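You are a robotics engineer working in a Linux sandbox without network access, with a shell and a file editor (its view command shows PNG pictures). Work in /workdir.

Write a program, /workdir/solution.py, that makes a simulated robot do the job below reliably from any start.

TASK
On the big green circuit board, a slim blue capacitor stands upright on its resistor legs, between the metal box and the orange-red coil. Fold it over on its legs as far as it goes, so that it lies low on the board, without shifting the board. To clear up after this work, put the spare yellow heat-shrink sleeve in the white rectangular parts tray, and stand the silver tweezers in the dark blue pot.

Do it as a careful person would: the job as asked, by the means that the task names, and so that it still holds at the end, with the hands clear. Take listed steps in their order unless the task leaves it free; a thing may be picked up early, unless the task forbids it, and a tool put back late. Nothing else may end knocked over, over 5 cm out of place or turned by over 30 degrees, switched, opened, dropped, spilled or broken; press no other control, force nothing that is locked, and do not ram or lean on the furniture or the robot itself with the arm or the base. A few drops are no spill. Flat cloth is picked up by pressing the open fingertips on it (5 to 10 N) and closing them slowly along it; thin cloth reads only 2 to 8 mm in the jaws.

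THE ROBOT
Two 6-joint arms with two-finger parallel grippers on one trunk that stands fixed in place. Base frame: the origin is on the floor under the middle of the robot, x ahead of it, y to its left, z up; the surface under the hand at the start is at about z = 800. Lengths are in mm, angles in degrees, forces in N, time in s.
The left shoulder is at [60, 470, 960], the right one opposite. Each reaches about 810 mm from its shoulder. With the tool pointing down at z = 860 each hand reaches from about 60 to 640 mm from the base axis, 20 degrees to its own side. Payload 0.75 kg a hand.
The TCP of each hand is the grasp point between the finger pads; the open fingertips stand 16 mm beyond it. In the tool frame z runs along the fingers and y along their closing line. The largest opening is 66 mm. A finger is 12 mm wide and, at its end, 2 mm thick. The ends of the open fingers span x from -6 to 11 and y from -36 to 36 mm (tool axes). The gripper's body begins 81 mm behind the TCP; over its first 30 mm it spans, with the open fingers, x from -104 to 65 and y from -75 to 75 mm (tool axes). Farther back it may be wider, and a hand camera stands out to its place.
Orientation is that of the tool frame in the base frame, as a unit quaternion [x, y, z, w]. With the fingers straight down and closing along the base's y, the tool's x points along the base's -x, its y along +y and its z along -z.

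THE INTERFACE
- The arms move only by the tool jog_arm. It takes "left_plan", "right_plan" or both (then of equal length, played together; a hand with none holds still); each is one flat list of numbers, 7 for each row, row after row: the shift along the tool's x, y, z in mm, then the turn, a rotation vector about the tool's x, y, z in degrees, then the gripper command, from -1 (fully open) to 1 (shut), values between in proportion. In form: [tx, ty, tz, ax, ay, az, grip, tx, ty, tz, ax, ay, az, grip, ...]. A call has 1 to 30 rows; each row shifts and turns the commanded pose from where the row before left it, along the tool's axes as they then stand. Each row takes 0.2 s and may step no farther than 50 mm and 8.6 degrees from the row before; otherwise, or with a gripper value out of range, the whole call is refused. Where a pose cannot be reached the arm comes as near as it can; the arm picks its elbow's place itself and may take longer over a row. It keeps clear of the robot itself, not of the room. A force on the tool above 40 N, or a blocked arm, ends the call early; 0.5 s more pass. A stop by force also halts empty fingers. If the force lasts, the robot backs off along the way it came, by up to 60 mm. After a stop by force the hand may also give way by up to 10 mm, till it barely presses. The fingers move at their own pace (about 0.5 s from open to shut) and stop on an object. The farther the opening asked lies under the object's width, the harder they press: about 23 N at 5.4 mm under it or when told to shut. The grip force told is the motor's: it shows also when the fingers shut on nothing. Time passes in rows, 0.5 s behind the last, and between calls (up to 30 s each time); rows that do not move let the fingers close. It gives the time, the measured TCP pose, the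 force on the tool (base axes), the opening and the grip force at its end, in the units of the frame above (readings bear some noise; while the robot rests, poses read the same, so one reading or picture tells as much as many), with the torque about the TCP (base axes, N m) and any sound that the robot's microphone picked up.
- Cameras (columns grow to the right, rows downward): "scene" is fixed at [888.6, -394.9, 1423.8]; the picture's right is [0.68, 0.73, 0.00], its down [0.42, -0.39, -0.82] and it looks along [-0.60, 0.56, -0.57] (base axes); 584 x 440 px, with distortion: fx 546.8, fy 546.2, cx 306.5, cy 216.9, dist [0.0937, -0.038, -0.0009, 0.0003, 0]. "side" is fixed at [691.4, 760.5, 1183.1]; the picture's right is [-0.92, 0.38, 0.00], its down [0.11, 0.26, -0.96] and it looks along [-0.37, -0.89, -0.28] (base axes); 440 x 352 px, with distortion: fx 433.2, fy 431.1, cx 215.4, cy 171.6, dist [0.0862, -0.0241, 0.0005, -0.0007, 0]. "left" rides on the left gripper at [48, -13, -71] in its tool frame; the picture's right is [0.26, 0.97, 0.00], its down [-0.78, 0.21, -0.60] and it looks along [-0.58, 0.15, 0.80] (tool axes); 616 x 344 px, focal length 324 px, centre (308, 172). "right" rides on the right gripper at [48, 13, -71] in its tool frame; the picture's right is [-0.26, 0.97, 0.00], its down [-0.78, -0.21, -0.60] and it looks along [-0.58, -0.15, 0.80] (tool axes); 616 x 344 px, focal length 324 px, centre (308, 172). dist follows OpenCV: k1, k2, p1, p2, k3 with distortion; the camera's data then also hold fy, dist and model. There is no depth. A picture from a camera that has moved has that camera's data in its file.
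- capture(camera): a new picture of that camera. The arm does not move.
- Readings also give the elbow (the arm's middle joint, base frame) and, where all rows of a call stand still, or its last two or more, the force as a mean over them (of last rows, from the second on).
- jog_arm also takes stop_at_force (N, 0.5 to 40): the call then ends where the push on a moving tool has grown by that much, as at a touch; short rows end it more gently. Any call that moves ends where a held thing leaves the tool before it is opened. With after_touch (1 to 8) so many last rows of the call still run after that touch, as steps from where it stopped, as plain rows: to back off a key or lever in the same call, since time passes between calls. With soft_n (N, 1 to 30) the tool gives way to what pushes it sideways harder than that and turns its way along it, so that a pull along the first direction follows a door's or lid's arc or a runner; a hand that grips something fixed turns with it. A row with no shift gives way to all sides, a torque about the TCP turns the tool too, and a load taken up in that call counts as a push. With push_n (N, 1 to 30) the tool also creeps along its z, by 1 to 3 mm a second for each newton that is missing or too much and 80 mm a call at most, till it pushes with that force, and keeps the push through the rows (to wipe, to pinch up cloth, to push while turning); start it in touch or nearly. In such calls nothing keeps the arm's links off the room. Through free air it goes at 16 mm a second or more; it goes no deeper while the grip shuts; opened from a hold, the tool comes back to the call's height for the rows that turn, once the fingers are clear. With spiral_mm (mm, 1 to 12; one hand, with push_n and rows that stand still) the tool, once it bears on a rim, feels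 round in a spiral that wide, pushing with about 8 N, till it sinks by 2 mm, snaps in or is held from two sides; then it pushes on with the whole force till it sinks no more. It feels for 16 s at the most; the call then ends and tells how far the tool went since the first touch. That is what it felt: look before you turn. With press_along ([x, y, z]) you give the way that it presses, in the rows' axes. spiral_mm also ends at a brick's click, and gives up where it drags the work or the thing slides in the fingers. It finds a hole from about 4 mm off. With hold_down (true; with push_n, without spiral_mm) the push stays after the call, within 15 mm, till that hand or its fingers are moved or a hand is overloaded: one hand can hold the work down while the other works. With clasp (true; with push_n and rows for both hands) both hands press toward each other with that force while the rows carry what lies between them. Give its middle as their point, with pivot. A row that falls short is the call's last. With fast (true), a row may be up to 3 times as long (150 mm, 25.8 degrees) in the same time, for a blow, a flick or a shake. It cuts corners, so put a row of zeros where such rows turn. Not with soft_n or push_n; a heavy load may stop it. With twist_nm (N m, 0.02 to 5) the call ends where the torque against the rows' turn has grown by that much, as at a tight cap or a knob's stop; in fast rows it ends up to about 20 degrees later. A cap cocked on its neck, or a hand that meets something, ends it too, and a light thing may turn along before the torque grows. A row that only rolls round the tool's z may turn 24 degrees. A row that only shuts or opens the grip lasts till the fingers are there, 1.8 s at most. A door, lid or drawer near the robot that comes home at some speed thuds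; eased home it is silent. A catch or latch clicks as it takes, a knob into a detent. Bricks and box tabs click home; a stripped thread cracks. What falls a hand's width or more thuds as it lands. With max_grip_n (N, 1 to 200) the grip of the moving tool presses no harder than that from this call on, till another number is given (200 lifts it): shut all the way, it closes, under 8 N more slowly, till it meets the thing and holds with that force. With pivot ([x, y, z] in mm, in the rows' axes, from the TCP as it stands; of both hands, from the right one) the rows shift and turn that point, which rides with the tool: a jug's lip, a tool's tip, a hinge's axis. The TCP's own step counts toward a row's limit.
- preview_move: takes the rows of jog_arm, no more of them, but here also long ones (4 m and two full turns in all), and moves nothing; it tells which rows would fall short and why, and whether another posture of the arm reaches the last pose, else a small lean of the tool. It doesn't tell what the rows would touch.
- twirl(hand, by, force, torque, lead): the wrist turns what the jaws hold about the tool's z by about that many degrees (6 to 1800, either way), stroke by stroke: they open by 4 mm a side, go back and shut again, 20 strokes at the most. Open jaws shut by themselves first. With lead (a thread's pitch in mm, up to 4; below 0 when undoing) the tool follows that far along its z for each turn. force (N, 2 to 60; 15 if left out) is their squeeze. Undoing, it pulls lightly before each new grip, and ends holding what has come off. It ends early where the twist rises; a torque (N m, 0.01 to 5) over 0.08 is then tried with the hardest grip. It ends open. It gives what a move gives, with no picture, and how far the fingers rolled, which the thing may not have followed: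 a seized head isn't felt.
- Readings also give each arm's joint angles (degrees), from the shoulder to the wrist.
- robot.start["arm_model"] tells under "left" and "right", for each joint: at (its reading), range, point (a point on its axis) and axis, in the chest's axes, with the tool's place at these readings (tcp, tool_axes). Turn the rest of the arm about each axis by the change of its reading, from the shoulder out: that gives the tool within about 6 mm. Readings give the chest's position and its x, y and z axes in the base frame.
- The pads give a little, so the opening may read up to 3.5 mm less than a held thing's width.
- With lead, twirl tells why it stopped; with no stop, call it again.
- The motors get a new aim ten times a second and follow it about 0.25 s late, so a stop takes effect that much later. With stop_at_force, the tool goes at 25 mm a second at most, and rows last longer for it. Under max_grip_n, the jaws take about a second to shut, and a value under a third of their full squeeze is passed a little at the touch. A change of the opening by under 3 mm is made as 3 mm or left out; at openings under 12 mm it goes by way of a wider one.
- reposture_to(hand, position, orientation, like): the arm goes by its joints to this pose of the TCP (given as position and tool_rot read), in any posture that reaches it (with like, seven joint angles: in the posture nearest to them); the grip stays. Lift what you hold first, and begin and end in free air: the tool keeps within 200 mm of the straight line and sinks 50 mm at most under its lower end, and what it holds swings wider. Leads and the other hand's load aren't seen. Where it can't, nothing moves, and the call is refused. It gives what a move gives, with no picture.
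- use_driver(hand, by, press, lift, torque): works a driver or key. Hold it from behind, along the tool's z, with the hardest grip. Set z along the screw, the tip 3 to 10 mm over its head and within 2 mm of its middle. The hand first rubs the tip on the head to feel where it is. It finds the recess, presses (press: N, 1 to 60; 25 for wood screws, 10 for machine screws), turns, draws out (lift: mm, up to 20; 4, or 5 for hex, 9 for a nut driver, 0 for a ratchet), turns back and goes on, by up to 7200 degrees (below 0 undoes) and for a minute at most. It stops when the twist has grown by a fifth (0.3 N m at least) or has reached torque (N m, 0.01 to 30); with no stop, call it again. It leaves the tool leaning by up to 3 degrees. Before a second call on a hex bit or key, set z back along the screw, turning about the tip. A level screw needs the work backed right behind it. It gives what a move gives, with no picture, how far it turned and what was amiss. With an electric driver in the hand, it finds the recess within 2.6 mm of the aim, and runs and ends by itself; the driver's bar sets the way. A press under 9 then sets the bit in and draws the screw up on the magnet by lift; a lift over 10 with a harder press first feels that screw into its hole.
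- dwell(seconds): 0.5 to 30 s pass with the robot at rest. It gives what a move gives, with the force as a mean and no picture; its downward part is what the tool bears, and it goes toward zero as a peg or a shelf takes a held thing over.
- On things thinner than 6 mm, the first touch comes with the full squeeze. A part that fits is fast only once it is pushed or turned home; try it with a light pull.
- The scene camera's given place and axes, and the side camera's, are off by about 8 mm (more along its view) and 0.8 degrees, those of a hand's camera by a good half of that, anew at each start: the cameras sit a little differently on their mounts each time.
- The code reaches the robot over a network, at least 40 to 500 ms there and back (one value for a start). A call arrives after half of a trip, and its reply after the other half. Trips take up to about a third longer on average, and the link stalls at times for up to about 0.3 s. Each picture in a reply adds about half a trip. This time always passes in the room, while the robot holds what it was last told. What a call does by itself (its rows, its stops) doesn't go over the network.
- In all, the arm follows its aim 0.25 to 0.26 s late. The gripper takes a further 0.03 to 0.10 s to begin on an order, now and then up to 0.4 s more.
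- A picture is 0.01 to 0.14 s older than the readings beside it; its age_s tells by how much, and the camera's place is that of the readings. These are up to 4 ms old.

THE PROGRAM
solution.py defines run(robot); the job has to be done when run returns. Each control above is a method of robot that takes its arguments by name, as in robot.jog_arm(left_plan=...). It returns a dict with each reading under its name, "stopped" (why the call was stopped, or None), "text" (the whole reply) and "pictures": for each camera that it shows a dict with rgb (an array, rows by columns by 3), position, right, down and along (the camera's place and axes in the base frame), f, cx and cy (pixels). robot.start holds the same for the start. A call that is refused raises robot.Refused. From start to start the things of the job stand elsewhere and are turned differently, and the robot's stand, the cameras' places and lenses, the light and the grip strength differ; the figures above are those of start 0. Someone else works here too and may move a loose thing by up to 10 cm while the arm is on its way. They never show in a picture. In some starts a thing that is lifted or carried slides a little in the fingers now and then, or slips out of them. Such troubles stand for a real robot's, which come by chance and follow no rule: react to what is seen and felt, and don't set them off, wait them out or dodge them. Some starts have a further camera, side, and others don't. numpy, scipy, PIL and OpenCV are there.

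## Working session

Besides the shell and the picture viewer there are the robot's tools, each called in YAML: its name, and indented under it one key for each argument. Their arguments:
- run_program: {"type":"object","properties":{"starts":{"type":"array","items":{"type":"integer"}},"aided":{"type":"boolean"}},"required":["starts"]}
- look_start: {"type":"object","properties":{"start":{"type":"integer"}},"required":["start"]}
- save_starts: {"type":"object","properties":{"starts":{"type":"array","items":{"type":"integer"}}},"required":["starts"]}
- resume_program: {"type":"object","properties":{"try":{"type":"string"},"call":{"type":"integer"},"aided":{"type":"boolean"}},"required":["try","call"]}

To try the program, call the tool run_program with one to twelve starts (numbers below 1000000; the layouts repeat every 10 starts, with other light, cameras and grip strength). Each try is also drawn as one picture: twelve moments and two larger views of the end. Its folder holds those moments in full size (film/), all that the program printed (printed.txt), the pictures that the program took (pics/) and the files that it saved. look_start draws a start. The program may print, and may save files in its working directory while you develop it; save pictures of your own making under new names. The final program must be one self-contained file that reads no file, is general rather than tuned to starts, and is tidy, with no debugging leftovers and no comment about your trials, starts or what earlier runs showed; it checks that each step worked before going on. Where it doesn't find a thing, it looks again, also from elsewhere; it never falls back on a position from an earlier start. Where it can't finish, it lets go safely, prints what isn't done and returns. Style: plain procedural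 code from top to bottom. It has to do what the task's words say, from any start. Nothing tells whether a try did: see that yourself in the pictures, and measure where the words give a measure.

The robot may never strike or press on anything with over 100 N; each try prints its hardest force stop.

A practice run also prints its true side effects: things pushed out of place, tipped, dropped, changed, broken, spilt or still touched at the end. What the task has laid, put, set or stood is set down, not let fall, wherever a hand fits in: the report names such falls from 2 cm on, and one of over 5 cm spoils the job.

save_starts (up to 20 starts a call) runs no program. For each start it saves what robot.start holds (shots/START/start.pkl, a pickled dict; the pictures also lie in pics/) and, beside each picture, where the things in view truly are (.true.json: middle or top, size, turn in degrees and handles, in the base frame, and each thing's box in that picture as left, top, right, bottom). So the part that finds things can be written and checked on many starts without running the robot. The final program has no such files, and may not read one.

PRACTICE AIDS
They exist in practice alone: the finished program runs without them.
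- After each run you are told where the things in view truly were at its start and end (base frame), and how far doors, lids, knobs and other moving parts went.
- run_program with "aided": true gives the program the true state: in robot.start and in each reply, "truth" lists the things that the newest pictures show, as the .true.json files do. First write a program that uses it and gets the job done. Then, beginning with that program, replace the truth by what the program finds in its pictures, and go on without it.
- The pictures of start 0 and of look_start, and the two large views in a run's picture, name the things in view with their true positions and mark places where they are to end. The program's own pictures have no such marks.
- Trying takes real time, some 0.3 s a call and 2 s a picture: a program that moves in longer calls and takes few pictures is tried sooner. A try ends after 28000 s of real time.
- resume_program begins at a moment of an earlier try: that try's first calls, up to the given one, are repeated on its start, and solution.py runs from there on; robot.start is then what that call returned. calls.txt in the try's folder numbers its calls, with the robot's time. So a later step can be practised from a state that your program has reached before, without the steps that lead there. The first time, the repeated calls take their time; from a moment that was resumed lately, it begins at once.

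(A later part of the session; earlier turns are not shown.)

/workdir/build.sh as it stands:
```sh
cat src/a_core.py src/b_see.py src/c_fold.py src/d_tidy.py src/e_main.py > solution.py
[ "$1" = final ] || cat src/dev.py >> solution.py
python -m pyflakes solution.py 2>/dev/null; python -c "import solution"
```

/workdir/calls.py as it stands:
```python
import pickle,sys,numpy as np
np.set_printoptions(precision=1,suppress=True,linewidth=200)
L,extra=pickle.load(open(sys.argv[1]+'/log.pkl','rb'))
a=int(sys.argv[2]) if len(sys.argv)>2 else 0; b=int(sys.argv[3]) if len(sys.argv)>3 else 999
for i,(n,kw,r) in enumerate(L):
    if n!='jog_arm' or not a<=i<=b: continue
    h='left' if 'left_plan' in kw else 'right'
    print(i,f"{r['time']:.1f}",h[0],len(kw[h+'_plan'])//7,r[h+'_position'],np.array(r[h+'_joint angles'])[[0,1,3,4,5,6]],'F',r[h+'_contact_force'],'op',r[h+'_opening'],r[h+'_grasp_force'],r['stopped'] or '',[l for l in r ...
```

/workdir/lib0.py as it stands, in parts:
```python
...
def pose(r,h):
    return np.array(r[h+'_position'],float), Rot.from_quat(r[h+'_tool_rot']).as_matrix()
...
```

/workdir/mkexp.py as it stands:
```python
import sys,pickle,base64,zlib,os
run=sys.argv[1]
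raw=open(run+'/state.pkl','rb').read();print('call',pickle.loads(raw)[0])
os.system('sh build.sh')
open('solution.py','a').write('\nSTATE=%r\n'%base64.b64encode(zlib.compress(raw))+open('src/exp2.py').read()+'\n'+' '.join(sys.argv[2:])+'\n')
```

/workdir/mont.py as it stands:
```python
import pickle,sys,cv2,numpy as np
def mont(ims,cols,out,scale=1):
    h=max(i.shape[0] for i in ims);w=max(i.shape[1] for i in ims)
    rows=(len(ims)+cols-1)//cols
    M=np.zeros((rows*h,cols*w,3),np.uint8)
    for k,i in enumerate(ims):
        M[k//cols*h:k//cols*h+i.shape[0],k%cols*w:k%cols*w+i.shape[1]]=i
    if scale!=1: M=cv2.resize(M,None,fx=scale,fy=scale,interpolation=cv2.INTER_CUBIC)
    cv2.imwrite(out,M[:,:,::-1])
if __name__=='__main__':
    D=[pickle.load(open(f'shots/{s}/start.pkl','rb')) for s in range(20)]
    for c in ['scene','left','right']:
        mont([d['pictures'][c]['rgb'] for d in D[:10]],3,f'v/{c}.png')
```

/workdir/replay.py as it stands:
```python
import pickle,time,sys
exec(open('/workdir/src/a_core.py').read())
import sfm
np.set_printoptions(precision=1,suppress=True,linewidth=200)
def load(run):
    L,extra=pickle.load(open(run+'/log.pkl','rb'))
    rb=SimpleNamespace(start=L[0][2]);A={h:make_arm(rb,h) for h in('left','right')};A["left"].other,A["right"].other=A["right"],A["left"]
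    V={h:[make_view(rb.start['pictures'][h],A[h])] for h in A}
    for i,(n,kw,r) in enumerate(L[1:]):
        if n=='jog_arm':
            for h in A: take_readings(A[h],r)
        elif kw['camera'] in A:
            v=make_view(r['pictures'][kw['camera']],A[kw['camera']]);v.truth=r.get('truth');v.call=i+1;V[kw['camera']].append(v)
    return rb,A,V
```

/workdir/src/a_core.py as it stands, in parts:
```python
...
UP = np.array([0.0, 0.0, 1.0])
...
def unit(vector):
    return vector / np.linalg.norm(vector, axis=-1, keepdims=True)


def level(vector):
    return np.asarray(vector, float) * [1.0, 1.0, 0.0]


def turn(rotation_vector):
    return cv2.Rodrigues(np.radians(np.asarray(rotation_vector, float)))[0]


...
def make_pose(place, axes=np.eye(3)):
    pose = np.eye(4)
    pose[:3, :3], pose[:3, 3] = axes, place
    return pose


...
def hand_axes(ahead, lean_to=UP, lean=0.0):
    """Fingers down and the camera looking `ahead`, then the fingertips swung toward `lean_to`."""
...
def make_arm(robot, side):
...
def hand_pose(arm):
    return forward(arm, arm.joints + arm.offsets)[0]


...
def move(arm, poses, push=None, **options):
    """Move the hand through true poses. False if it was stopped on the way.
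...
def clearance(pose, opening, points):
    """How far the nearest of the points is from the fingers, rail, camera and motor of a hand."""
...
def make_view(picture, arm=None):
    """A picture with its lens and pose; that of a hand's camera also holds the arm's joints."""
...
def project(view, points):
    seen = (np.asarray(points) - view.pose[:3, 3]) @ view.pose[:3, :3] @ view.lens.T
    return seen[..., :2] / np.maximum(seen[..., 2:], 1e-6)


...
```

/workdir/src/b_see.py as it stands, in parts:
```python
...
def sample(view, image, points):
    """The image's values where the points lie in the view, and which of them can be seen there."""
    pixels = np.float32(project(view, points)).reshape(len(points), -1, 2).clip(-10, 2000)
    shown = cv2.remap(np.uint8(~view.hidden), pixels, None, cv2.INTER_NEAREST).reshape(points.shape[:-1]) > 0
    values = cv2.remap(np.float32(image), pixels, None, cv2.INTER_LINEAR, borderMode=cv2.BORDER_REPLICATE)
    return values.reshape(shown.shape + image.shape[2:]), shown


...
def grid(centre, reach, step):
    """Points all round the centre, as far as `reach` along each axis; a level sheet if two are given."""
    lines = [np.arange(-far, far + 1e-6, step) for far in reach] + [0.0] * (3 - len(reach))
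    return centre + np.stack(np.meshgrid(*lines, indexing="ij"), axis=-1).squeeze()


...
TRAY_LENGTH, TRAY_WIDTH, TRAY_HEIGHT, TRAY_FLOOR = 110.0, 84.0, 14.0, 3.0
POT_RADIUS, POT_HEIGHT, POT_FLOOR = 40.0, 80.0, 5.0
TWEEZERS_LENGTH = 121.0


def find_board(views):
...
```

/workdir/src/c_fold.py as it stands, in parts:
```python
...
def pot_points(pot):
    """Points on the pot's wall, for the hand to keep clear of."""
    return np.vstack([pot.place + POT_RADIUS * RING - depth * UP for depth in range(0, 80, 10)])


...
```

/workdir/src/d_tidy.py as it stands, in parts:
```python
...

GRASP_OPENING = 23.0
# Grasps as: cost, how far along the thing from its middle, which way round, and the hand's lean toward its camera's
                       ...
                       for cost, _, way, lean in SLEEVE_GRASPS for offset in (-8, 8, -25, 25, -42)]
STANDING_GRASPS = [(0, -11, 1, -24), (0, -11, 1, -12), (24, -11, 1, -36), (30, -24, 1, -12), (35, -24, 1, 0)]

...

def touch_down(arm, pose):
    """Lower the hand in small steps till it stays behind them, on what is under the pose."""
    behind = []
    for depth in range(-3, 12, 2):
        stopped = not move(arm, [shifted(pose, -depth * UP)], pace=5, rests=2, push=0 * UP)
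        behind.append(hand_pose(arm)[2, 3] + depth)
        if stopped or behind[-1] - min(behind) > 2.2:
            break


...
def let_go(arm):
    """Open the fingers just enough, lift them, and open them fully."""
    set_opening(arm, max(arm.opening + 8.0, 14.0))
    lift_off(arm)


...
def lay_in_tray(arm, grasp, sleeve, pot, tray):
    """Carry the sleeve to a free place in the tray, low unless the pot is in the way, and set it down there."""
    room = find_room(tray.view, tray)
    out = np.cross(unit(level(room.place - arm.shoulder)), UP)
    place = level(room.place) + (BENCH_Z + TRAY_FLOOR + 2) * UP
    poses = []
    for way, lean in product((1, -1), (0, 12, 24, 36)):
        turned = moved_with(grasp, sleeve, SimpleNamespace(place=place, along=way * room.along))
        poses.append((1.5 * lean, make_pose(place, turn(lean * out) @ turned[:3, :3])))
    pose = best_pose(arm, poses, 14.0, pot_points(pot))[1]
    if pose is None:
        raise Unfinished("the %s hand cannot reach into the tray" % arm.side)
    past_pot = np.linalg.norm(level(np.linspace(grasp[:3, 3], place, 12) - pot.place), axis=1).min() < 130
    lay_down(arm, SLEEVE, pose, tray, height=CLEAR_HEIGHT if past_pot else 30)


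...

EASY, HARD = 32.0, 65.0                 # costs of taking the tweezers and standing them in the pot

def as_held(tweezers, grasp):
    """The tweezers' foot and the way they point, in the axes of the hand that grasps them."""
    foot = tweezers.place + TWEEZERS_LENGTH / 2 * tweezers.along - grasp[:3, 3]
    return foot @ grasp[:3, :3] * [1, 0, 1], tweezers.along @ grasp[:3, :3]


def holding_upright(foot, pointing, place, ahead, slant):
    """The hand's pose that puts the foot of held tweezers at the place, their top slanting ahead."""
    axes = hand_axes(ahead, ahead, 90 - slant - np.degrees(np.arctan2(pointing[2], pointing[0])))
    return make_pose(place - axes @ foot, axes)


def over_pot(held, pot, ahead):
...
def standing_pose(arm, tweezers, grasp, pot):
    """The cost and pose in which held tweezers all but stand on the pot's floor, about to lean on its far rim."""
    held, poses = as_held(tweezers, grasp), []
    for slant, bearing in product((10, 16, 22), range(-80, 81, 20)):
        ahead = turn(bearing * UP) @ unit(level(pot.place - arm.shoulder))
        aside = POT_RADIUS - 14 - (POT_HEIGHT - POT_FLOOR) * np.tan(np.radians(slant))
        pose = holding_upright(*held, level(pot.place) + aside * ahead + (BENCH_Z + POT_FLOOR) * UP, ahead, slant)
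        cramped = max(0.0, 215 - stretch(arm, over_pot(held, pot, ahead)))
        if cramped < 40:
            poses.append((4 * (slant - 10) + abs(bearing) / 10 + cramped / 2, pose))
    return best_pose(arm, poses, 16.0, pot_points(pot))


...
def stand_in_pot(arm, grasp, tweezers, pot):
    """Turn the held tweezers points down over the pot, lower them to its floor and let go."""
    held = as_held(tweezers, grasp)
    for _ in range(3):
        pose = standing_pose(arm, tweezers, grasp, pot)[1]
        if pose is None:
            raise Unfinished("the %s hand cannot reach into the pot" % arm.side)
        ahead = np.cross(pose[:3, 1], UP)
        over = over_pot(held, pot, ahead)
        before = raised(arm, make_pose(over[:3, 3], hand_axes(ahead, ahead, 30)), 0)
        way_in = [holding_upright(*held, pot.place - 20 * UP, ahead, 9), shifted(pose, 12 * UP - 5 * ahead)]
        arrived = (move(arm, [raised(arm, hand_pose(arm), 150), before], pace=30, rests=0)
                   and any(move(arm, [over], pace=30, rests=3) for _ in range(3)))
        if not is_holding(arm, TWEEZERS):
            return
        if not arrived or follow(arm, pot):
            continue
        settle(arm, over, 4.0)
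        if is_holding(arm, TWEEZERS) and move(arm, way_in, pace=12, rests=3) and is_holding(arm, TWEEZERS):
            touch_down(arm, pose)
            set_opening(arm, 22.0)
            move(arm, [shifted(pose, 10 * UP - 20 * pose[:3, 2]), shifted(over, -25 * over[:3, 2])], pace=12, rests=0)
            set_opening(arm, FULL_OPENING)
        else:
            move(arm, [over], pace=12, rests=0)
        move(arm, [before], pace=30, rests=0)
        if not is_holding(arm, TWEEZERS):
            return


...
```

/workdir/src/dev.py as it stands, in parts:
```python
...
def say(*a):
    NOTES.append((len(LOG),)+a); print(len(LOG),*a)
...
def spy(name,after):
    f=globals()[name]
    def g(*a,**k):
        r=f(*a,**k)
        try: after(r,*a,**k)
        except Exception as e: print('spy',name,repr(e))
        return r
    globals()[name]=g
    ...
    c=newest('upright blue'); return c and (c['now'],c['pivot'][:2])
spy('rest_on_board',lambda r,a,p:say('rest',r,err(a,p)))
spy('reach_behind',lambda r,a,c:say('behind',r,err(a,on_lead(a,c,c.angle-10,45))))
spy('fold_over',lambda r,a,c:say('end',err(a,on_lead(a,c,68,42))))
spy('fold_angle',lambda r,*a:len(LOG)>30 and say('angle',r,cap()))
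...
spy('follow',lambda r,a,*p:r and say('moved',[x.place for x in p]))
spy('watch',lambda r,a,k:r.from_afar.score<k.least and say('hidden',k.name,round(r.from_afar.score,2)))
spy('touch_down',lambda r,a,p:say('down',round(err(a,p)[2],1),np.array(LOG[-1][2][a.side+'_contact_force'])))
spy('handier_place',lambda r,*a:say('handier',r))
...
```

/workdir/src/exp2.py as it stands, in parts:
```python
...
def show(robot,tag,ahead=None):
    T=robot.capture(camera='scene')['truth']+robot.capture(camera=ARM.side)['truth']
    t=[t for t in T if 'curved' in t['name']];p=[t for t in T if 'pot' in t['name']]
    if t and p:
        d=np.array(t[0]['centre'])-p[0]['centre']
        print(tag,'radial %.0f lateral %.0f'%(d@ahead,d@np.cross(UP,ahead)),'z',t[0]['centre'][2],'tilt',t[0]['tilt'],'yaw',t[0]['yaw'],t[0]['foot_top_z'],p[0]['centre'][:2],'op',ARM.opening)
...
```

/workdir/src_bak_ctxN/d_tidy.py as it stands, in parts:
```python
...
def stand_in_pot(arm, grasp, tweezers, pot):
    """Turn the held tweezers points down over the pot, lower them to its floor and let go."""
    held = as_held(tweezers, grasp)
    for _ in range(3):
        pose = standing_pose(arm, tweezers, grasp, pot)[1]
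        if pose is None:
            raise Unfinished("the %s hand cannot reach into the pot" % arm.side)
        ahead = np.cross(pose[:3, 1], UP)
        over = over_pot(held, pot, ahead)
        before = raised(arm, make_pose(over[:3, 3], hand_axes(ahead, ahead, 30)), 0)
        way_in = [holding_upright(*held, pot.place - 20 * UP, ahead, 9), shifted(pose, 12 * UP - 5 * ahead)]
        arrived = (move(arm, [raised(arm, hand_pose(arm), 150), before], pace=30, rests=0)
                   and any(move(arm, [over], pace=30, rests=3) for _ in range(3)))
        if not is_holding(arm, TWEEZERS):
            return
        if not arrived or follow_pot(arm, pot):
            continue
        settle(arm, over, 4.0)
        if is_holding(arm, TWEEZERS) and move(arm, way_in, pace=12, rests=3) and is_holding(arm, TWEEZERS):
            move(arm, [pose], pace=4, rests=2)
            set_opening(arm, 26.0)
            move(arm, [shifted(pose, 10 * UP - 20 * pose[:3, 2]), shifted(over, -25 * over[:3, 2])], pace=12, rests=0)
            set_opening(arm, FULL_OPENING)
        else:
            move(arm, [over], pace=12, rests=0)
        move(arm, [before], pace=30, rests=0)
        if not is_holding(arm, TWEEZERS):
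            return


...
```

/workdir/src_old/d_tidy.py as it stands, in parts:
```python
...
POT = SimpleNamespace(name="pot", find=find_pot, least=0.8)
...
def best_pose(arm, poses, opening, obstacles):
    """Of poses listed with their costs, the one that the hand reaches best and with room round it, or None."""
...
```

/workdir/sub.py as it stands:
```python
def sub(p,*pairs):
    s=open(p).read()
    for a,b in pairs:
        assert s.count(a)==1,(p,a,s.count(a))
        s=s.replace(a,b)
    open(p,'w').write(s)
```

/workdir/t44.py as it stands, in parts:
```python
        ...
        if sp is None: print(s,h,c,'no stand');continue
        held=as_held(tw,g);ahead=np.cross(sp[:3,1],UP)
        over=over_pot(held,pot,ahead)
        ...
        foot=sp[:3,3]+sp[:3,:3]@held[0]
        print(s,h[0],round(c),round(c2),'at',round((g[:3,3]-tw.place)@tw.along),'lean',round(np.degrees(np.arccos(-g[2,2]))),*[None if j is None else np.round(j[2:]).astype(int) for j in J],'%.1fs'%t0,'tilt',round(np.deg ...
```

```bash
cd /workdir && python - <<'EOF'
import pickle,glob,numpy as np
for run in sorted(glob.glob('runs/02[0-8]*')+glob.glob('runs/03[67]*'),key=lambda r:(int(r.split('start')[1]),r)):
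    try: L,N=pickle.load(open(run+'/log.pkl','rb'))
    except Exception: continue
    for n,kw,r in L[::-1]:
        if n!='capture': continue
        t=[t for t in r.get('truth',[]) if 'curved' in t['name']];p=[t for t in r.get('truth',[]) if 'tool pot' in t['name']]
        if t and p:
            if t[0]['centre'][2]>830: print(run[5:],t[0]['centre'][2],'tilt',t[0]['tilt'],t[0]['foot_top_z'],'r %.0f'%np.hypot(*(np.array(t[0]['centre'])-p[0]['centre'])[:2]))
            break
EOF
```

```text
020_start0 849.0 tilt 92 [798.0, 899.0] r 6
020_start1 849.0 tilt 47 [804.0, 894.0] r 6
022_start2 851.0 tilt 57 [801.0, 900.0] r 10
020_start3 851.0 tilt 51 [803.0, 899.0] r 11
023_start4 851.0 tilt 51 [803.0, 899.0] r 10
022_start5 851.0 tilt 54 [802.0, 900.0] r 10
022_start6 853.0 tilt 133 [808.0, 898.0] r 7
022_start7 862.0 tilt 72 [804.0, 920.0] r 29
023_start8 851.0 tilt 60 [800.0, 901.0] r 10
023_start9 862.0 tilt 72 [804.0, 920.0] r 29
027_start10 863.0 tilt 77 [804.0, 922.0] r 31
036_start10 861.0 tilt 70 [804.0, 919.0] r 28
027_start11 848.0 tilt 92 [798.0, 899.0] r 6
023_start12 849.0 tilt 97 [799.0, 900.0] r 8
027_start12 862.0 tilt 73 [804.0, 920.0] r 29
036_start12 849.0 tilt 97 [799.0, 900.0] r 6
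037_start12 851.0 tilt 50 [804.0, 898.0] r 10
028_start13 853.0 tilt 134 [809.0, 898.0] r 8
036_start13 848.0 tilt 92 [798.0, 899.0] r 6
028_start14 851.0 tilt 54 [802.0, 900.0] r 10
028_start15 851.0 tilt 56 [801.0, 900.0] r 9
037_start15 851.0 tilt 51 [803.0, 899.0] r 10
027_start16 849.0 tilt 90 [798.0, 899.0] r 6
027_start17 848.0 tilt 86 [798.0, 899.0] r 7
037_start17 848.0 tilt 90 [798.0, 899.0] r 7
027_start18 862.0 tilt 73 [804.0, 920.0] r 29
028_start19 849.0 tilt 91 [798.0, 899.0] r 8
036_start19 848.0 tilt 85 [798.0, 899.0] r 7
037_start19 849.0 tilt 83 [798.0, 900.0] r 12
028_start21 862.0 tilt 107 [804.0, 920.0] r 24
036_start21 848.0 tilt 92 [798.0, 899.0] r 6
028_start22 848.0 tilt 92 [798.0, 899.0] r 6
```

```bash
cd /workdir && cat > t57.py <<'EOF'
exec(open('replay.py').read())
for f in 'b_see c_fold d_tidy'.split(): exec(open(f'src/{f}.py').read())
from mont import mont
ims=[]
for run in ('runs/037_start15','runs/036_start10','runs/037_start12','runs/037_start17'):
    L,N=pickle.load(open(run+'/log.pkl','rb'));S=pickle.load(open(run+'/seen.pkl','rb'))
    s=[s for s in S if s[0]=='tweezers'][-1]
    r=L[s[1]][2];v=make_view(r['pictures'][s[2]]);v.pose=s[3];v.hidden[:]=False
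    al=s[6];pts=s[5]+grid(np.zeros(3),[20,75],0.2)@np.array([-np.cross(UP,al),al,UP])
    im=np.uint8(sample(v,v.rgb,pts)[0]).copy();cv2.line(im,(0,100),(30,100),(255,0,0));cv2.line(im,(700,100),(750,100),(255,0,0));ims.append(im)
mont(ims,2,'v/a.png')
EOF
python t57.py
```

```text
(no output)
```

View /workdir/v/a.png

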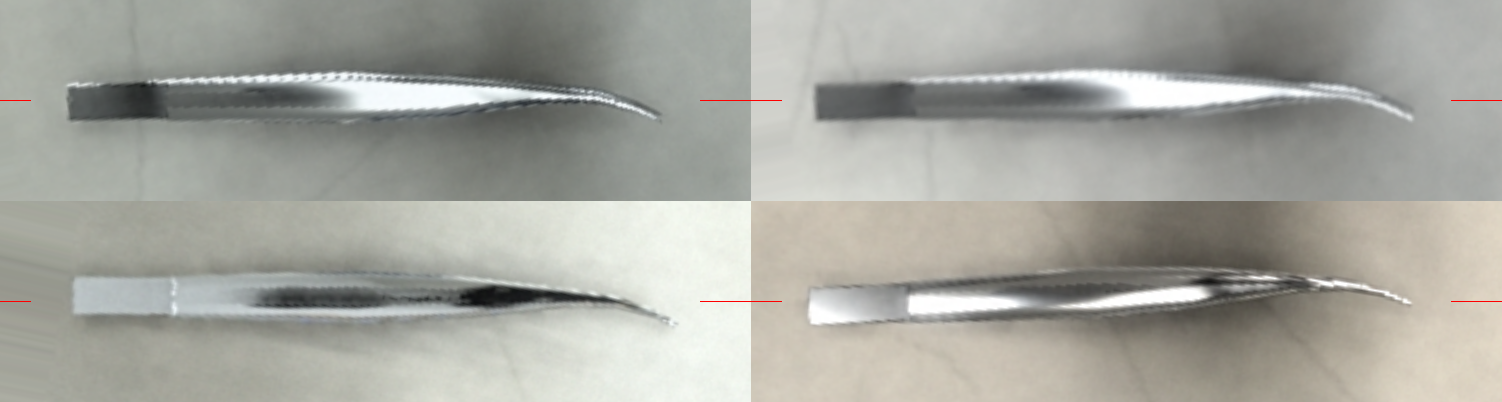

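```bash
cd /workdir && cat >> src/exp2.py <<'EOF'
ROLL=0
def holding_upright(foot, pointing, place, ahead, slant):
    axes = hand_axes(ahead, ahead, 90 - slant - np.degrees(np.arctan2(pointing[2], pointing[0])))
    return make_pose(place - axes @ foot, axes @ turn(-ROLL * UP))
EOF
python mkexp.py runs/037_start15 "SLANT,MARGIN,STEPS,ROLL=8,11,(13,),5"
```

```text
call 128
```

resume_program:
  try: "runs/037_start15"
  call: 128
  aided: true

```text
start 15: the program ran to its end; ended at 335 s after 22 calls; force stops 0; side effects: none; picture: runs/042_start15/film.png
truly, at the start (base frame, mm): upright blue capacitor middle [663.0, 161.0, 824.0], turned to -0.0 degrees (shut 0.0, open 68.0); wide heat-shrink sleeve middle [410.0, 270.0, 803.0], turned -90.0 degrees; white parts tray top [380.0, 150.0, 803.0], turned -90.0 degrees; curved tweezers middle [361.0, -8.0, 801.0], turned 171.0 degrees; tool pot middle [328.0, -119.0, 840.0], turned -137.0 degrees; cement resistor middle [362.0, 150.0, 806.0], turned -96.0 degrees; cement resistor middle [386.0, 150.0, 806.0], turned -82.0 degrees; white parts tray middle [380.0, 150.0, 807.0], turned -90.0 degrees; one-amp ceramic fuse middle [416.0, 166.0, 806.0], turned -90.0 degrees; tweezers leaf middle [362.0, -8.0, 805.0], turned to 5.0 degrees (shut 5.0, open 0.0); two-amp ceramic fuse middle [410.0, 136.0, 806.0], turned -70.0 degrees; thin heat-shrink sleeve middle [516.0, -32.0, 803.0], turned -125.0 degrees; wide heat-shrink sleeve middle [534.0, -72.0, 805.0], turned -80.0 degrees; video chip middle [609.0, 172.0, 811.0], turned -90.0 degrees; thin heat-shrink sleeve middle [538.0, -2.0, 803.0], turned -70.0 degrees; flux brush middle [559.0, 395.0, 807.0], turned -28.0 degrees
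truly, at the end (base frame, mm): upright blue capacitor middle [680.0, 161.0, 813.0], turned to 68.0 degrees (shut 0.0, open 68.0); wide heat-shrink sleeve middle [348.0, 136.0, 806.0], turned -172.0 degrees; white parts tray top [383.0, 149.0, 803.0], turned -90.0 degrees; curved tweezers middle [340.0, -144.0, 861.0], turned -51.0 degrees; tool pot middle [328.0, -119.0, 840.0], turned -137.0 degrees; tweezers leaf middle [338.0, -140.0, 862.0], turned to 5.0 degrees (shut 5.0, open 0.0); wide heat-shrink sleeve middle [534.0, -72.0, 805.0], turned -80.0 degrees; thin heat-shrink sleeve middle [538.0, -2.0, 803.0], turned -70.0 degrees; two-amp ceramic fuse middle [413.0, 135.0, 806.0], turned -67.0 degrees; cement resistor middle [365.0, 149.0, 806.0], turned -96.0 degrees; solid-core audio wire middle [580.0, -122.0, 803.0], turned -90.0 degrees; test cartridge middle [546.0, -240.0, 809.0], turned -90.0 degrees; cement resistor middle [389.0, 149.0, 806.0], turned -81.0 degrees; white parts tray middle [383.0, 149.0, 807.0], turned -90.0 degrees; one-amp ceramic fuse middle [419.0, 165.0, 806.0], turned -93.0 degrees; board power switch middle [612.0, -44.0, 816.0], slid to 0.1 (shut 0.0, open 6.0)
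truly, parts that move: upright blue capacitor turns from 0 (shut) to 68 (open) degrees: -0 at the start, -0 to 68 on the way, 68 at the end; tweezers leaf turns from 5 (shut) to 0 (open) degrees: 5 at the start, 4.9 to 5 on the way, 5 at the end; board power switch slides from 0 (shut) to 6 (open) mm: 0.1 at the start, 0.1 to 0.1 on the way, 0.1 at the end
10 down -7.5 [-3.1 12.5  6.4]
before radial 23 lateral -1 z 863.0 tilt 75 yaw -45.0 [804.0, 922.0] [328.0, -119.0] op 8.2
opened radial 28 lateral -1 z 861.0 tilt 69 yaw -51.0 [804.0, 918.0] [328.0, -119.0] op 13.1
away radial 28 lateral -1 z 861.0 tilt 69 yaw -51.0 [804.0, 918.0] [328.0, -119.0] op 65.8
later radial 28 lateral -1 z 861.0 tilt 69 yaw -51.0 [804.0, 918.0] [328.0, -119.0] op 65.8
```

```bash
cd /workdir && python calls.py runs/042_start15 1 12 | cut -c1-150;  python calls.py runs/041_start15 4 11 | cut -c1-150
```

```text
1 280.1 l 25 [327.2, -101.4, 985.1] [66.1 40.1 47.9 -4.  64.7  4.8] F [-3.8, 8.9, 1.0] op 8.2 32.9  
2 282.7 l 10 [330.2, -111.9, 984.0] [ 66.3  28.2  81.1 -14.7  15.9  20.9] F [9.4, -19.5, -1.7] op 8.2 33.1  
4 286.7 l 15 [330.5, -128.9, 892.1] [ 65.9  38.6  81.9 -10.5   3.9  14.9] F [-5.3, 10.3, 4.4] op 8.2 32.6  
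5 288.5 l 6 [333.9, -127.2, 876.8] [ 65.5  40.2  81.9 -11.    2.9  15.4] F [-3.7, 14.3, 5.7] op 8.2 32.6  
6 290.1 l 5 [334.7, -126.0, 873.4] [65.4 40.5 81.8 -5.2  3.4  9.5] F [-8.0, 17.7, 2.2] op 8.2 33.2  
7 291.6 l 5 [334.6, -126.5, 872.0] [65.4 40.7 81.7 -8.5  3.1 13. ] F [-4.7, 16.7, 4.4] op 8.2 33.3  
8 293.1 l 4 [334.6, -127.5, 871.5] [65.4 40.9 81.7 -8.8  2.7 13.3] F [-4.9, 14.1, 4.5] op 8.2 32.7  
9 294.2 l 3 [334.5, -127.6, 870.7] [65.5 41.  81.6 -8.9  2.7 13.4] F [-3.1, 12.5, 6.4] op 8.2 32.9  
12 296.7 l 3 [333.7, -128.1, 870.6] [65.5 41.  81.5 -6.7  2.9 11.6] F [-1.6, 3.7, 0.1] op 13.1 0.1  
4 286.6 l 14 [333.5, -127.9, 891.6] [65.4 38.7 83.7 -3.6 -0.8  3.1] F [-1.0, -0.6, 5.6] op 8.2 32.6  
5 288.4 l 6 [333.8, -129.7, 873.6] [65.5 40.9 83.   3.8 -1.7 -4.3] F [-6.8, 16.0, 5.4] op 8.2 32.6  
6 290.0 l 5 [333.3, -129.3, 871.2] [65.5 41.1 82.9  6.3 -1.2 -6.8] F [-9.7, 16.1, 2.9] op 8.2 33.2  
7 291.6 l 5 [334.2, -130.0, 870.8] [65.5 41.3 82.9  4.9 -1.8 -5.4] F [-7.3, 14.7, 5.9] op 8.2 33.3  
8 293.0 l 4 [334.5, -131.0, 870.7] [65.5 41.5 82.8  2.9 -2.4 -3.2] F [-7.4, 12.8, 5.3] op 8.2 32.7  
11 295.2 l 3 [333.6, -131.4, 870.4] [65.5 41.5 82.8  1.7 -2.2 -2. ] F [-3.1, 5.0, -1.8] op 13.1 0.1  
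```

```bash
cd /workdir && cat > edit7.py <<'EOF'
from sub import sub
sub('src/d_tidy.py',
('''    for slant, bearing in product((10, 16, 22), range(-80, 81, 20)):''','''    for slant, bearing in product((8, 14, 22), range(-80, 81, 20)):'''),
('''4 * (slant - 10) +''','''4 * (slant - 8) +'''),
('POT_RADIUS - 14 - (POT','POT_RADIUS - 11 - (POT'),
('''            touch_down(arm, pose)
            set_opening(arm, 22.0)
''','''            move(arm, [pose], pace=4, rests=2)
            set_opening(arm, RELEASE_OPENING)
'''),
('return best_pose(arm, poses, 16.0, pot_points(pot))','return best_pose(arm, poses, RELEASE_OPENING, pot_points(pot))'),
('GRASP_OPENING = 23.0','GRASP_OPENING, RELEASE_OPENING = 23.0, 14.0'),
('max(arm.opening + 8.0, 14.0)','max(arm.opening + 8.0, RELEASE_OPENING)'),
('best_pose(arm, poses, 14.0, pot_points(pot))','best_pose(arm, poses, RELEASE_OPENING, pot_points(pot))'),
('''tweezers.place + TWEEZERS_LENGTH / 2 * tweezers.along''','''tweezers.place + POINTS_AHEAD * tweezers.along'''),
('''    """The hand's pose that puts the foot of held tweezers at the place, their top slanting ahead."""
''','''    """The hand's pose that puts the foot of held tweezers at the place, their top slanting ahead.

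    The hand rolls so that the curved points come straight under the shaft, or it would slide along the pot's rim.
    """
'''),
('''    return make_pose(place - axes @ foot, axes)
''','''    return make_pose(place - axes @ foot, axes @ turn(-np.degrees(POINTS_ASIDE / foot[0]) * UP))
'''),
('''        ahead = np.cross(pose[:3, 1], UP)
''','''        ahead = unit(level(pose[:3, 2]))
'''),
('EASY, HARD = 32.0, 65.0','EASY, HARD = 45.0, 75.0'))
sub('src/b_see.py',('POT_FLOOR = 40.0, 80.0, 5.0','POT_FLOOR = 40.0, 80.0, 4.0'),
('TWEEZERS_LENGTH = 121.0\n','TWEEZERS_LENGTH = 121.0\nPOINTS_AHEAD, POINTS_ASIDE = 58.0, 5.5  # of their curved points from their middle, along them and to the right\n'))
sub('src/dev.py',('job=run\n','''def show(arm,tag):
    T=arm.robot.capture(camera='scene')['truth']+arm.robot.capture(camera=arm.side)['truth']
    t=[t for t in T if 'curved' in t['name']];p=[t for t in T if 'tool pot' in t['name']];ahead=unit(level(hand_pose(arm)[:3,2]))
    if t and p:
        d=np.array(t[0]['centre'])-p[0]['centre']
        say(tag,'radial %.0f lateral %.0f'%(d@ahead,d@np.cross(UP,ahead)),'z',t[0]['centre'][2],'tilt',t[0]['tilt'],t[0]['foot_top_z'],'hand',round(np.degrees(np.arccos(-hand_pose(arm)[2,2]))),arm.joints[2:].round())
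_so=set_opening
def set_opening(arm,opening,*a,**k):
    inpot=hand_pose(arm)[2,3]>850 and 5<opening<40 and arm.grip>0.9 and 'truth' in arm.robot.start
    if inpot: show(arm,'before')
    r=_so(arm,opening,*a,**k)
    if inpot: show(arm,'opened')
    return r
job=run
'''),
("spy('touch_down',","(lambda *a:0)('touch_down',"),("spy('rest_on_board',lambda r,a,p:say(","spy('rest_on_board',lambda r,a,p:r or say("),
("spy('reach_behind',lambda r,a,c:say(","spy('reach_behind',lambda r,a,c:r or say("),("spy('fold_over',","(lambda *a:0)('fold_over',"),("spy('watch',","(lambda *a:0)('watch',"))
sub('t44.py',("ahead=np.cross(sp[:3,1],UP)","ahead=unit(level(sp[:3,2]))"),("clearance(sp,22,obs)","clearance(sp,14,obs)"),("foot[2]-806","foot[2]-804"))
EOF
python edit7.py; python t44.py; sh build.sh
```

```text
0 l 46 13 at -11 lean 36 [ 95 -50  43 -82] [46  0 63  0] [48  0 42  5] [50  0 31  5] [55  0 41  5] 0.4s tilt 46 gap 0 room 50 6
0 r 56 25 at -11 lean 36 [ 65 -40  64 -82] [ 85  15  51 -31] [100  39  31 -60] [104  65  20 -87] [102  38  33 -59] 0.3s tilt 46 gap 0 room 50 6
1 l 46 15 at -11 lean 36 [ 79 -41  64 -70] [48  0 62  0] [72  0 32  5] [74  0 20  5] [76  0 33  5] 0.3s tilt 46 gap 0 room 23 5
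1 r 60 28 at -11 lean 36 [ 87 -47  42 -90] [ 93  16  49 -32] [108  42  30 -63] [112  73  19 -97] [110  40  33 -62] 0.3s tilt 46 gap 0 room 23 5
2 left no grasp
2 right inf no stand
3 l 52 23 at -11 lean 36 [ 50 -29  93 -52] [ 75  14  54 -30] [ 92  36  33 -45] [ 95  56  22 -67] [ 94  36  35 -45] 0.3s tilt 46 gap 0 room 52 6
3 r 55 17 at -11 lean 36 [ 104  -49   15 -116] [49  0 62  0] [75  0 31 -6] [77  0 18 -5] [78  0 32 -6] 0.4s tilt 46 gap 0 room 52 5
4 l 58 23 at -11 lean 36 [118 -71  20 -82] [ 71 -14  56  29] [ 89 -35  34  55] [ 92 -53  23  75] [ 92 -35  36  55] 0.2s tilt 46 gap 0 room 15 6
4 right no grasp
5 l 47 15 at -11 lean 36 [ 85 -46  45 -88] [48  0 62  0] [68  0 34  5] [70  0 21  5] [73  0 34  5] 0.3s tilt 46 gap 0 room 13 5
5 r 58 52 at -11 lean 24 [ 73 -27  60 -91] [108   0  42   0] [131   1  -3  -6] [131   0 -14  -5] [134  -2   0  -3] 0.3s tilt 52 gap 0 room 12 3
6 left inf no stand
6 r 55 50 at -11 lean 24 [ 96  18  30 144] [112   0  41   0] [135   1  -3  -6] [135   0 -16  -5] [138  -3   0  -2] 0.3s tilt 52 gap 0 room 19 3
7 left inf no stand
7 right inf no stand
8 left inf no stand
8 r 62 56 at -11 lean 24 [ 97  18  30 143] [101   0  43   0] [126   1  -2  -6] [125   0 -12  -5] [129  -3   0  -2] 0.3s tilt 52 gap 0 room 52 2
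9 left inf no stand
9 right no grasp
```

```bash
cd /workdir && cat > t58.py <<'EOF'
exec(open('replay.py').read())
for f in 'b_see c_fold d_tidy'.split(): exec(open(f'src/{f}.py').read())
pot=SimpleNamespace(place=np.array([0,0,880.]));P=pot_points(pot);ahead=np.array([1.,0,0])
tw=SimpleNamespace(place=np.array([0,0,802.]),along=ahead)
for st,lean in ((-11,-24),(-14,-24),(-16,-24),(-11,-30),(-14,-30),(-16,-18)):
  g=make_pose([st,0,802.],hand_axes(-ahead,-ahead,lean));held=as_held(tw,g)
  for slant,margin in ((8,11),(8,14),(10,11),(12,11)):
    aside=POT_RADIUS-margin-76*np.tan(np.radians(slant))
    p=holding_upright(*held,aside*ahead+804*UP,ahead,slant)
    c=np.array([clearance(p,14,q[None]) for q in P])
    print(st,lean,slant,margin,'tips',p[:3,3],'room %.1f'%c.min(),P[c.argmin()],((P[c.argmin()]-p[:3,3])@p[:3,:3]))
EOF
python t58.py; python - <<'EOF'
import pickle,cv2
L,_=pickle.load(open('/workdir/runs/042_start15/log.pkl','rb'))
ims=[r['pictures']['scene']['rgb'][120:400,60:280] for n,kw,r in L if n=='capture' and kw['camera']=='scene']
import numpy as np
cv2.imwrite('/workdir/v/a.png',cv2.resize(np.hstack(ims[:4]),None,fx=2,fy=2,interpolation=cv2.INTER_CUBIC)[...,::-1])
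EOF
```

```text
-11 -24 8 11 tips [ 27.9   0.  872.3] room -1.6 [-32.4  23.5 880. ] [ 23.3  25.6 -55.2]
-11 -24 8 14 tips [ 24.9   0.  872.3] room -2.2 [-32.4  23.5 880. ] [ 21.7  25.5 -52.6]
-11 -24 10 11 tips [ 27.6   0.  872. ] room 0.2 [-32.4  23.5 880. ] [ 24.7  25.8 -54.2]
-11 -24 12 11 tips [ 27.2   0.  871.5] room 1.6 [-29.7  26.8 880. ] [ 24.1  29.  -51. ]
-14 -24 8 11 tips [ 28.3   0.  875.3] room 1.3 [-29.7  26.8 880. ] [ 24.5  28.9 -51.7]
-14 -24 8 14 tips [ 25.3   0.  875.3] room 1.0 [-32.4  23.5 880. ] [ 24.5  25.7 -51.4]
-14 -24 10 11 tips [ 28.1   0.  874.9] room 2.5 [-29.7  26.8 880. ] [ 25.8  29.  -50.8]
-14 -24 12 11 tips [ 27.8   0.  874.4] room 4.0 [-29.7  26.8 880. ] [ 27.   29.1 -49.8]
-16 -24 8 11 tips [ 28.6   0.  877.3] room 3.0 [-29.7  26.8 880. ] [ 26.3  29.  -50.9]
-16 -24 8 14 tips [ 25.6   0.  877.3] room 2.5 [-29.7  26.8 880. ] [ 24.8  28.9 -48.4]
-16 -24 10 11 tips [ 28.4   0.  876.9] room 4.7 [-29.7  26.8 880. ] [ 27.7  29.1 -50. ]
-16 -24 12 11 tips [ 28.2   0.  876.4] room 5.8 [ 38.  -12.4 880. ] [ -7.7 -13.    5.8]
-11 -30 8 11 tips [ 27.9   0.  872.3] room 3.8 [-29.7  26.8 880. ] [ 26.9  29.4 -50.2]
-11 -30 8 14 tips [ 24.9   0.  872.3] room 3.0 [-29.7  26.8 880. ] [ 25.   29.2 -47.8]
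-11 -30 10 11 tips [ 27.6   0.  872. ] room 5.4 [-29.7  26.8 880. ] [ 28.1  29.5 -49.1]
-11 -30 12 11 tips [ 27.2   0.  871.5] room 6.9 [-26.8  29.7 880. ] [ 26.9  32.3 -45.8]
-14 -30 8 11 tips [ 28.3   0.  875.3] room 4.8 [ 38.  -12.4 880. ] [ -8.6 -13.2   4.8]
-14 -30 8 14 tips [ 25.3   0.  875.3] room 6.1 [-29.7  26.8 880. ] [ 27.7  29.3 -46.3]
-14 -30 10 11 tips [ 28.1   0.  874.9] room 4.3 [ 38.  -12.4 880. ] [ -9.2 -13.2   4.3]
-14 -30 12 11 tips [ 27.8   0.  874.4] room 4.9 [ 38.  -12.4 880. ] [ -9.9 -13.3   3.9]
-16 -18 8 11 tips [ 28.6   0.  877.3] room -2.8 [-32.4  23.5 880. ] [ 22.4  25.3 -56. ]
-16 -18 8 14 tips [ 25.6   0.  877.3] room -3.0 [-32.4  23.5 880. ] [ 21.1  25.2 -53.3]
-16 -18 10 11 tips [ 28.4   0.  876.9] room -1.0 [-32.4  23.5 880. ] [ 23.9  25.5 -55.2]
-16 -18 12 11 tips [ 28.2   0.  876.4] room 0.7 [-32.4  23.5 880. ] [ 25.2  25.6 -54.3]
```

View /workdir/v/a.png

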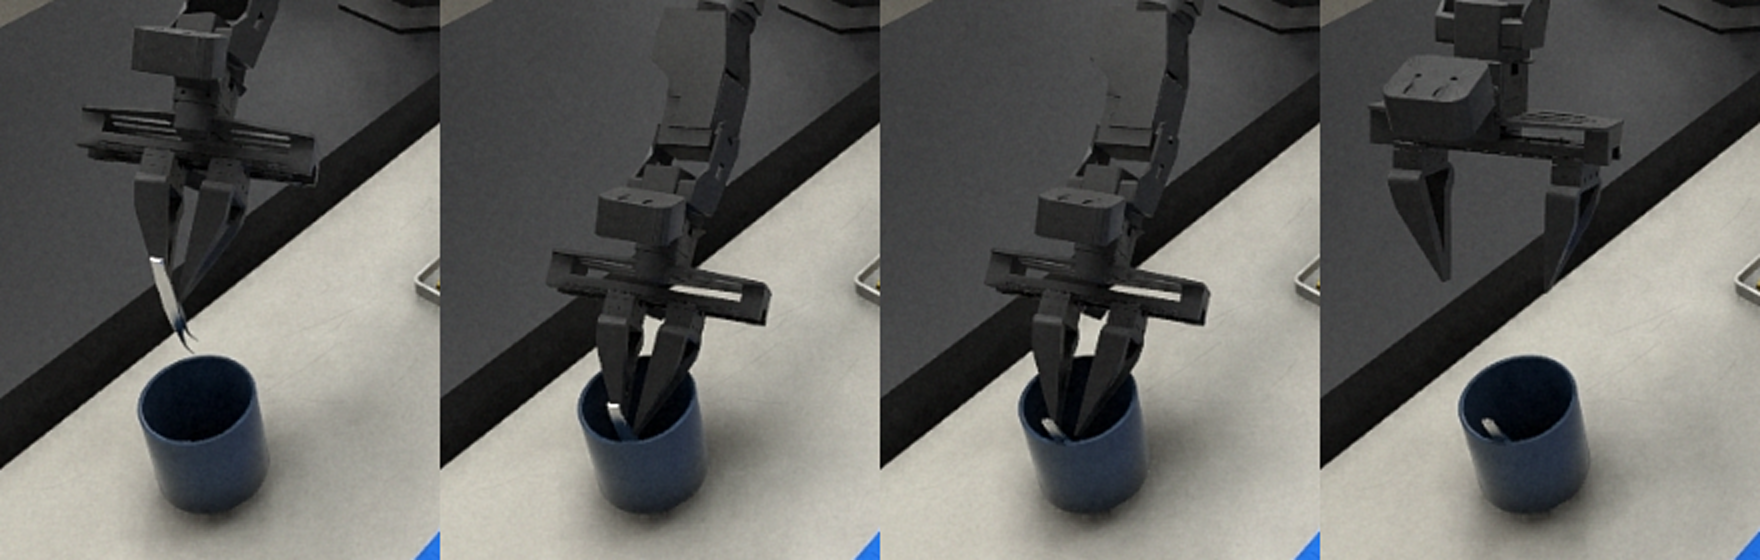

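```bash
cd /workdir && cat > t59.py <<'EOF'
exec(open('replay.py').read())
from mont import mont
ims=[]
for s,cam,h in ((0,'side','left'),(1,'side','left'),(0,'scene','right'),(3,'side','left')):
    st=pickle.load(open(f'shots/{s}/start.pkl','rb'));a=make_arm(SimpleNamespace(start=st),h);v=make_view(st['pictures'][cam]);p=hand_pose(a)
    c=project(v,p[:3,3]-50*p[:3,2]);k=5;x0,y0=int(c[0]-45),int(c[1]-45)
    M=np.array([[k,0,-k*x0],[0,k,-k*y0]],float);im=cv2.warpAffine(np.uint8(255*(v.rgb/255)**0.6),M,(450,450),flags=cv2.INTER_CUBIC)
    for sy in (-1,1):
        for d0,d1 in ((0,60),(60,97)):
            for sx in (-1,1):
                for out in (0,1):
                    q=[[sx*(5+.36*min(d,60)),sy*(33+out*(2+.36*min(d,60))),-d] for d in (d0,d1)]
                    u=(project(v,p[:3,3]+np.array(q)@p[:3,:3].T)-[x0,y0])*k
                    cv2.line(im,tuple(u[0].astype(int)),tuple(u[1].astype(int)),(255,0,0),1)
    ims.append(im);print(unit(p[:3,3]-v.pose[:3,3])@p[:3,:3])
mont(ims,4,'v/a.png')
EOF
python t59.py
```

```text
[ 0.6 -0.8  0.1]
[-0.6 -0.7  0.4]
[0.8 0.4 0.5]
[ 0.1 -1.   0.2]
```

View /workdir/v/a.png

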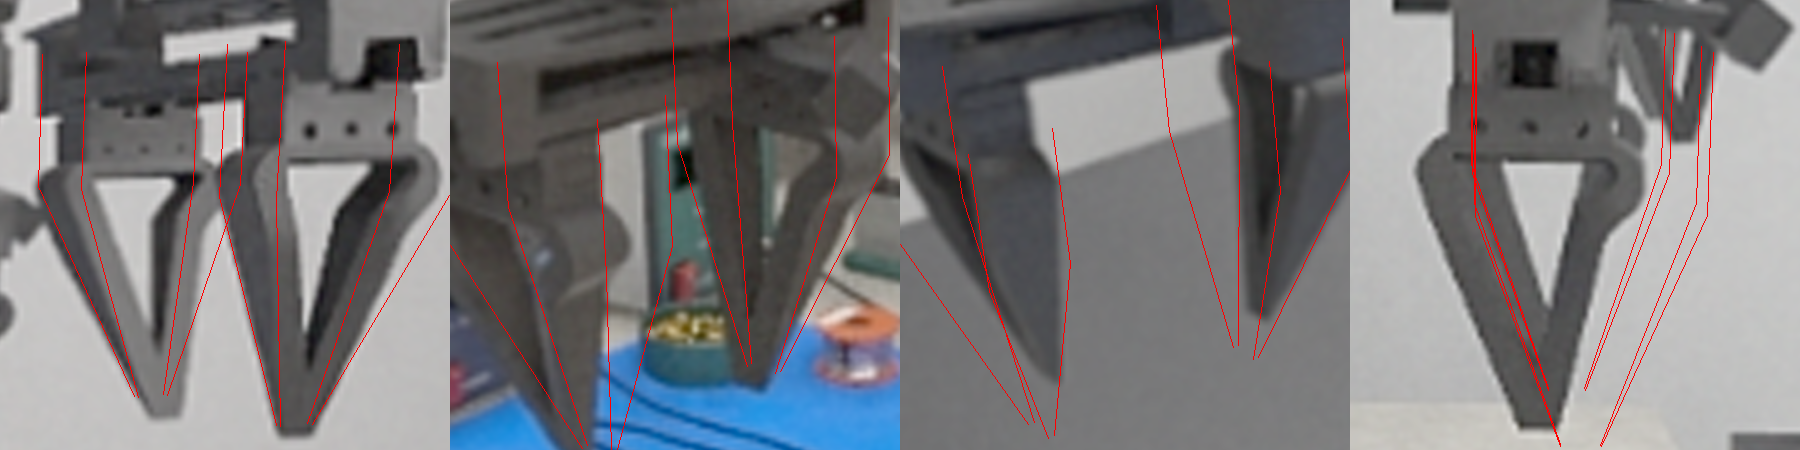

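```bash
cd /workdir && cat > edit8.py <<'EOF'
from sub import sub
sub('src/d_tidy.py',
('[(0, -11, 1, -24), (0, -11, 1, -12), (24, -11, 1, -36), (30, -24, 1, -12), (35, -24, 1, 0)]','[(0, -11, 1, -30), (5, -15, 1, -24), (30, -24, 1, -15)]'),
('product((8, 14, 22), range','product((8, 12, 20), range'))
EOF
python edit8.py; python t44.py; sh build.sh
```

```text
0 l 26 19 at -11 lean 30 [ 92 -39  43 -93] [46  0 63  0] [58  0 30  5] [59  0 19  5] [65  0 29  5] 0.5s tilt 52 gap 0 room 51 4
0 r 38 32 at -11 lean 30 [ 63 -33  64 -88] [ 85 -15  51  31] [105 -56  26  66] [108  88 -21 -75] [108 -55  28  65] 0.3s tilt 52 gap 0 room 51 4
1 l 34 28 at -11 lean 30 [ 79 -34  62 -75] [48  0 62  0] [79  0 21  5] [79  0  9  5] [83  0 22  5] 0.4s tilt 52 gap 0 room 21 4
1 r 35 24 at -15 lean 24 [  80  -26   48 -111] [94  0 45  0] [120  -1   0  -4] [122   0 -18  -5] [123  -2   2  -3] 0.3s tilt 58 gap 0 room 20 3
2 left no grasp
2 right no grasp
3 l 37 33 at -11 lean 30 [ 55 -25  88 -53] [ 57  28  78 -72] [ 72  54  70 -87] [ 77  60  61 -99] [ 72  54  73 -87] 0.3s tilt 52 gap 0 room 43 4
3 r 34 28 at -11 lean 30 [ 100  -26   22 -139] [ 48 -13  65  26] [ 77 -41  32  49] [ 79 -60  23  69] [ 81 -42  33  50] 0.4s tilt 52 gap 0 room 43 4
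4 l 39 31 at -11 lean 30 [ 114  -46   22 -108] [ 71  14  56 -29] [ 94  50  28 -59] [ 96  79  21 -90] [ 97  50  30 -59] 0.3s tilt 52 gap 0 room 19 4
4 right no grasp
5 l 34 27 at -11 lean 30 [ 82 -36  47 -98] [ 48  13  65 -26] [ 71  39  34 -45] [ 73  54  25 -62] [ 76  40  34 -47] 0.4s tilt 52 gap 0 room 12 4
5 r 29 23 at -11 lean 30 [ 75 -35  59 -84] [108   0  42   0] [127   0   7  -5] [131   0 -14  -5] [129   0  10  -5] 0.3s tilt 52 gap 0 room 12 4
6 left no grasp
6 r 31 24 at -11 lean 30 [101  30  23 131] [112   0  41   0] [131   0   7  -5] [135   0 -15  -5] [133   0  11  -5] 0.3s tilt 52 gap 0 room 19 4
7 left inf no stand
7 right no grasp
8 left no grasp
8 r 34 27 at -11 lean 30 [102  31  23 130] [101   0  43   0] [121   0   8  -5] [124   0 -11  -5] [124   0  11  -5] 0.3s tilt 52 gap 0 room 45 4
9 left no grasp
9 right no grasp
```

```bash
cd /workdir && python -c "
from sub import sub
sub('src/d_tidy.py',('abs(bearing) / 10 +','abs(bearing) / 2 +'))"; python t44.py | grep -v no; sh build.sh
```

```text
0 l 26 19 at -11 lean 30 [ 92 -39  43 -93] [46  0 63  0] [58  0 30  5] [59  0 19  5] [65  0 29  5] 0.5s tilt 52 gap 0 room 51 4
0 r 39 33 at -11 lean 30 [ 63 -33  64 -88] [86  0 47  0] [108   0  11  -5] [111   0  -5  -6] [111   0  13  -5] 0.3s tilt 52 gap 0 room 51 4
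1 l 34 28 at -11 lean 30 [ 79 -34  62 -75] [48  0 62  0] [79  0 21  5] [79  0  9  5] [83  0 22  5] 0.4s tilt 52 gap 0 room 21 4
1 r 35 24 at -15 lean 24 [  80  -26   48 -111] [94  0 45  0] [120  -1   0  -4] [122   0 -18  -5] [123  -2   2  -3] 0.3s tilt 58 gap 0 room 20 3
3 l 40 35 at -11 lean 30 [ 55 -25  88 -53] [77  0 51  0] [101   0  13   5] [102  -1  -2   6] [104   0  15   5] 0.3s tilt 52 gap 0 room 43 4
3 r 37 30 at -11 lean 30 [ 100  -26   22 -139] [49  0 62  0] [81  0 20 -5] [82  0  8 -5] [86  0 21 -5] 0.5s tilt 52 gap 0 room 43 4
4 l 46 34 at -15 lean 24 [ 111  -28   27 -127] [73  0 53  0] [102   0   5   4] [103   0 -10   5] [106   0   5   4] 0.3s tilt 58 gap 0 room 20 2
5 l 34 27 at -11 lean 30 [ 82 -36  47 -98] [48  0 62  0] [76  0 23  5] [76  0 10  5] [80  0 23  5] 0.4s tilt 52 gap 0 room 12 4
5 r 29 23 at -11 lean 30 [ 75 -35  59 -84] [108   0  42   0] [127   0   7  -5] [131   0 -14  -5] [129   0  10  -5] 0.3s tilt 52 gap 0 room 12 4
6 r 31 24 at -11 lean 30 [101  30  23 131] [112   0  41   0] [131   0   7  -5] [135   0 -15  -5] [133   0  11  -5] 0.3s tilt 52 gap 0 room 19 4
8 r 34 27 at -11 lean 30 [102  31  23 130] [101   0  43   0] [121   0   8  -5] [124   0 -11  -5] [124   0  11  -5] 0.4s tilt 52 gap 0 room 45 4
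```

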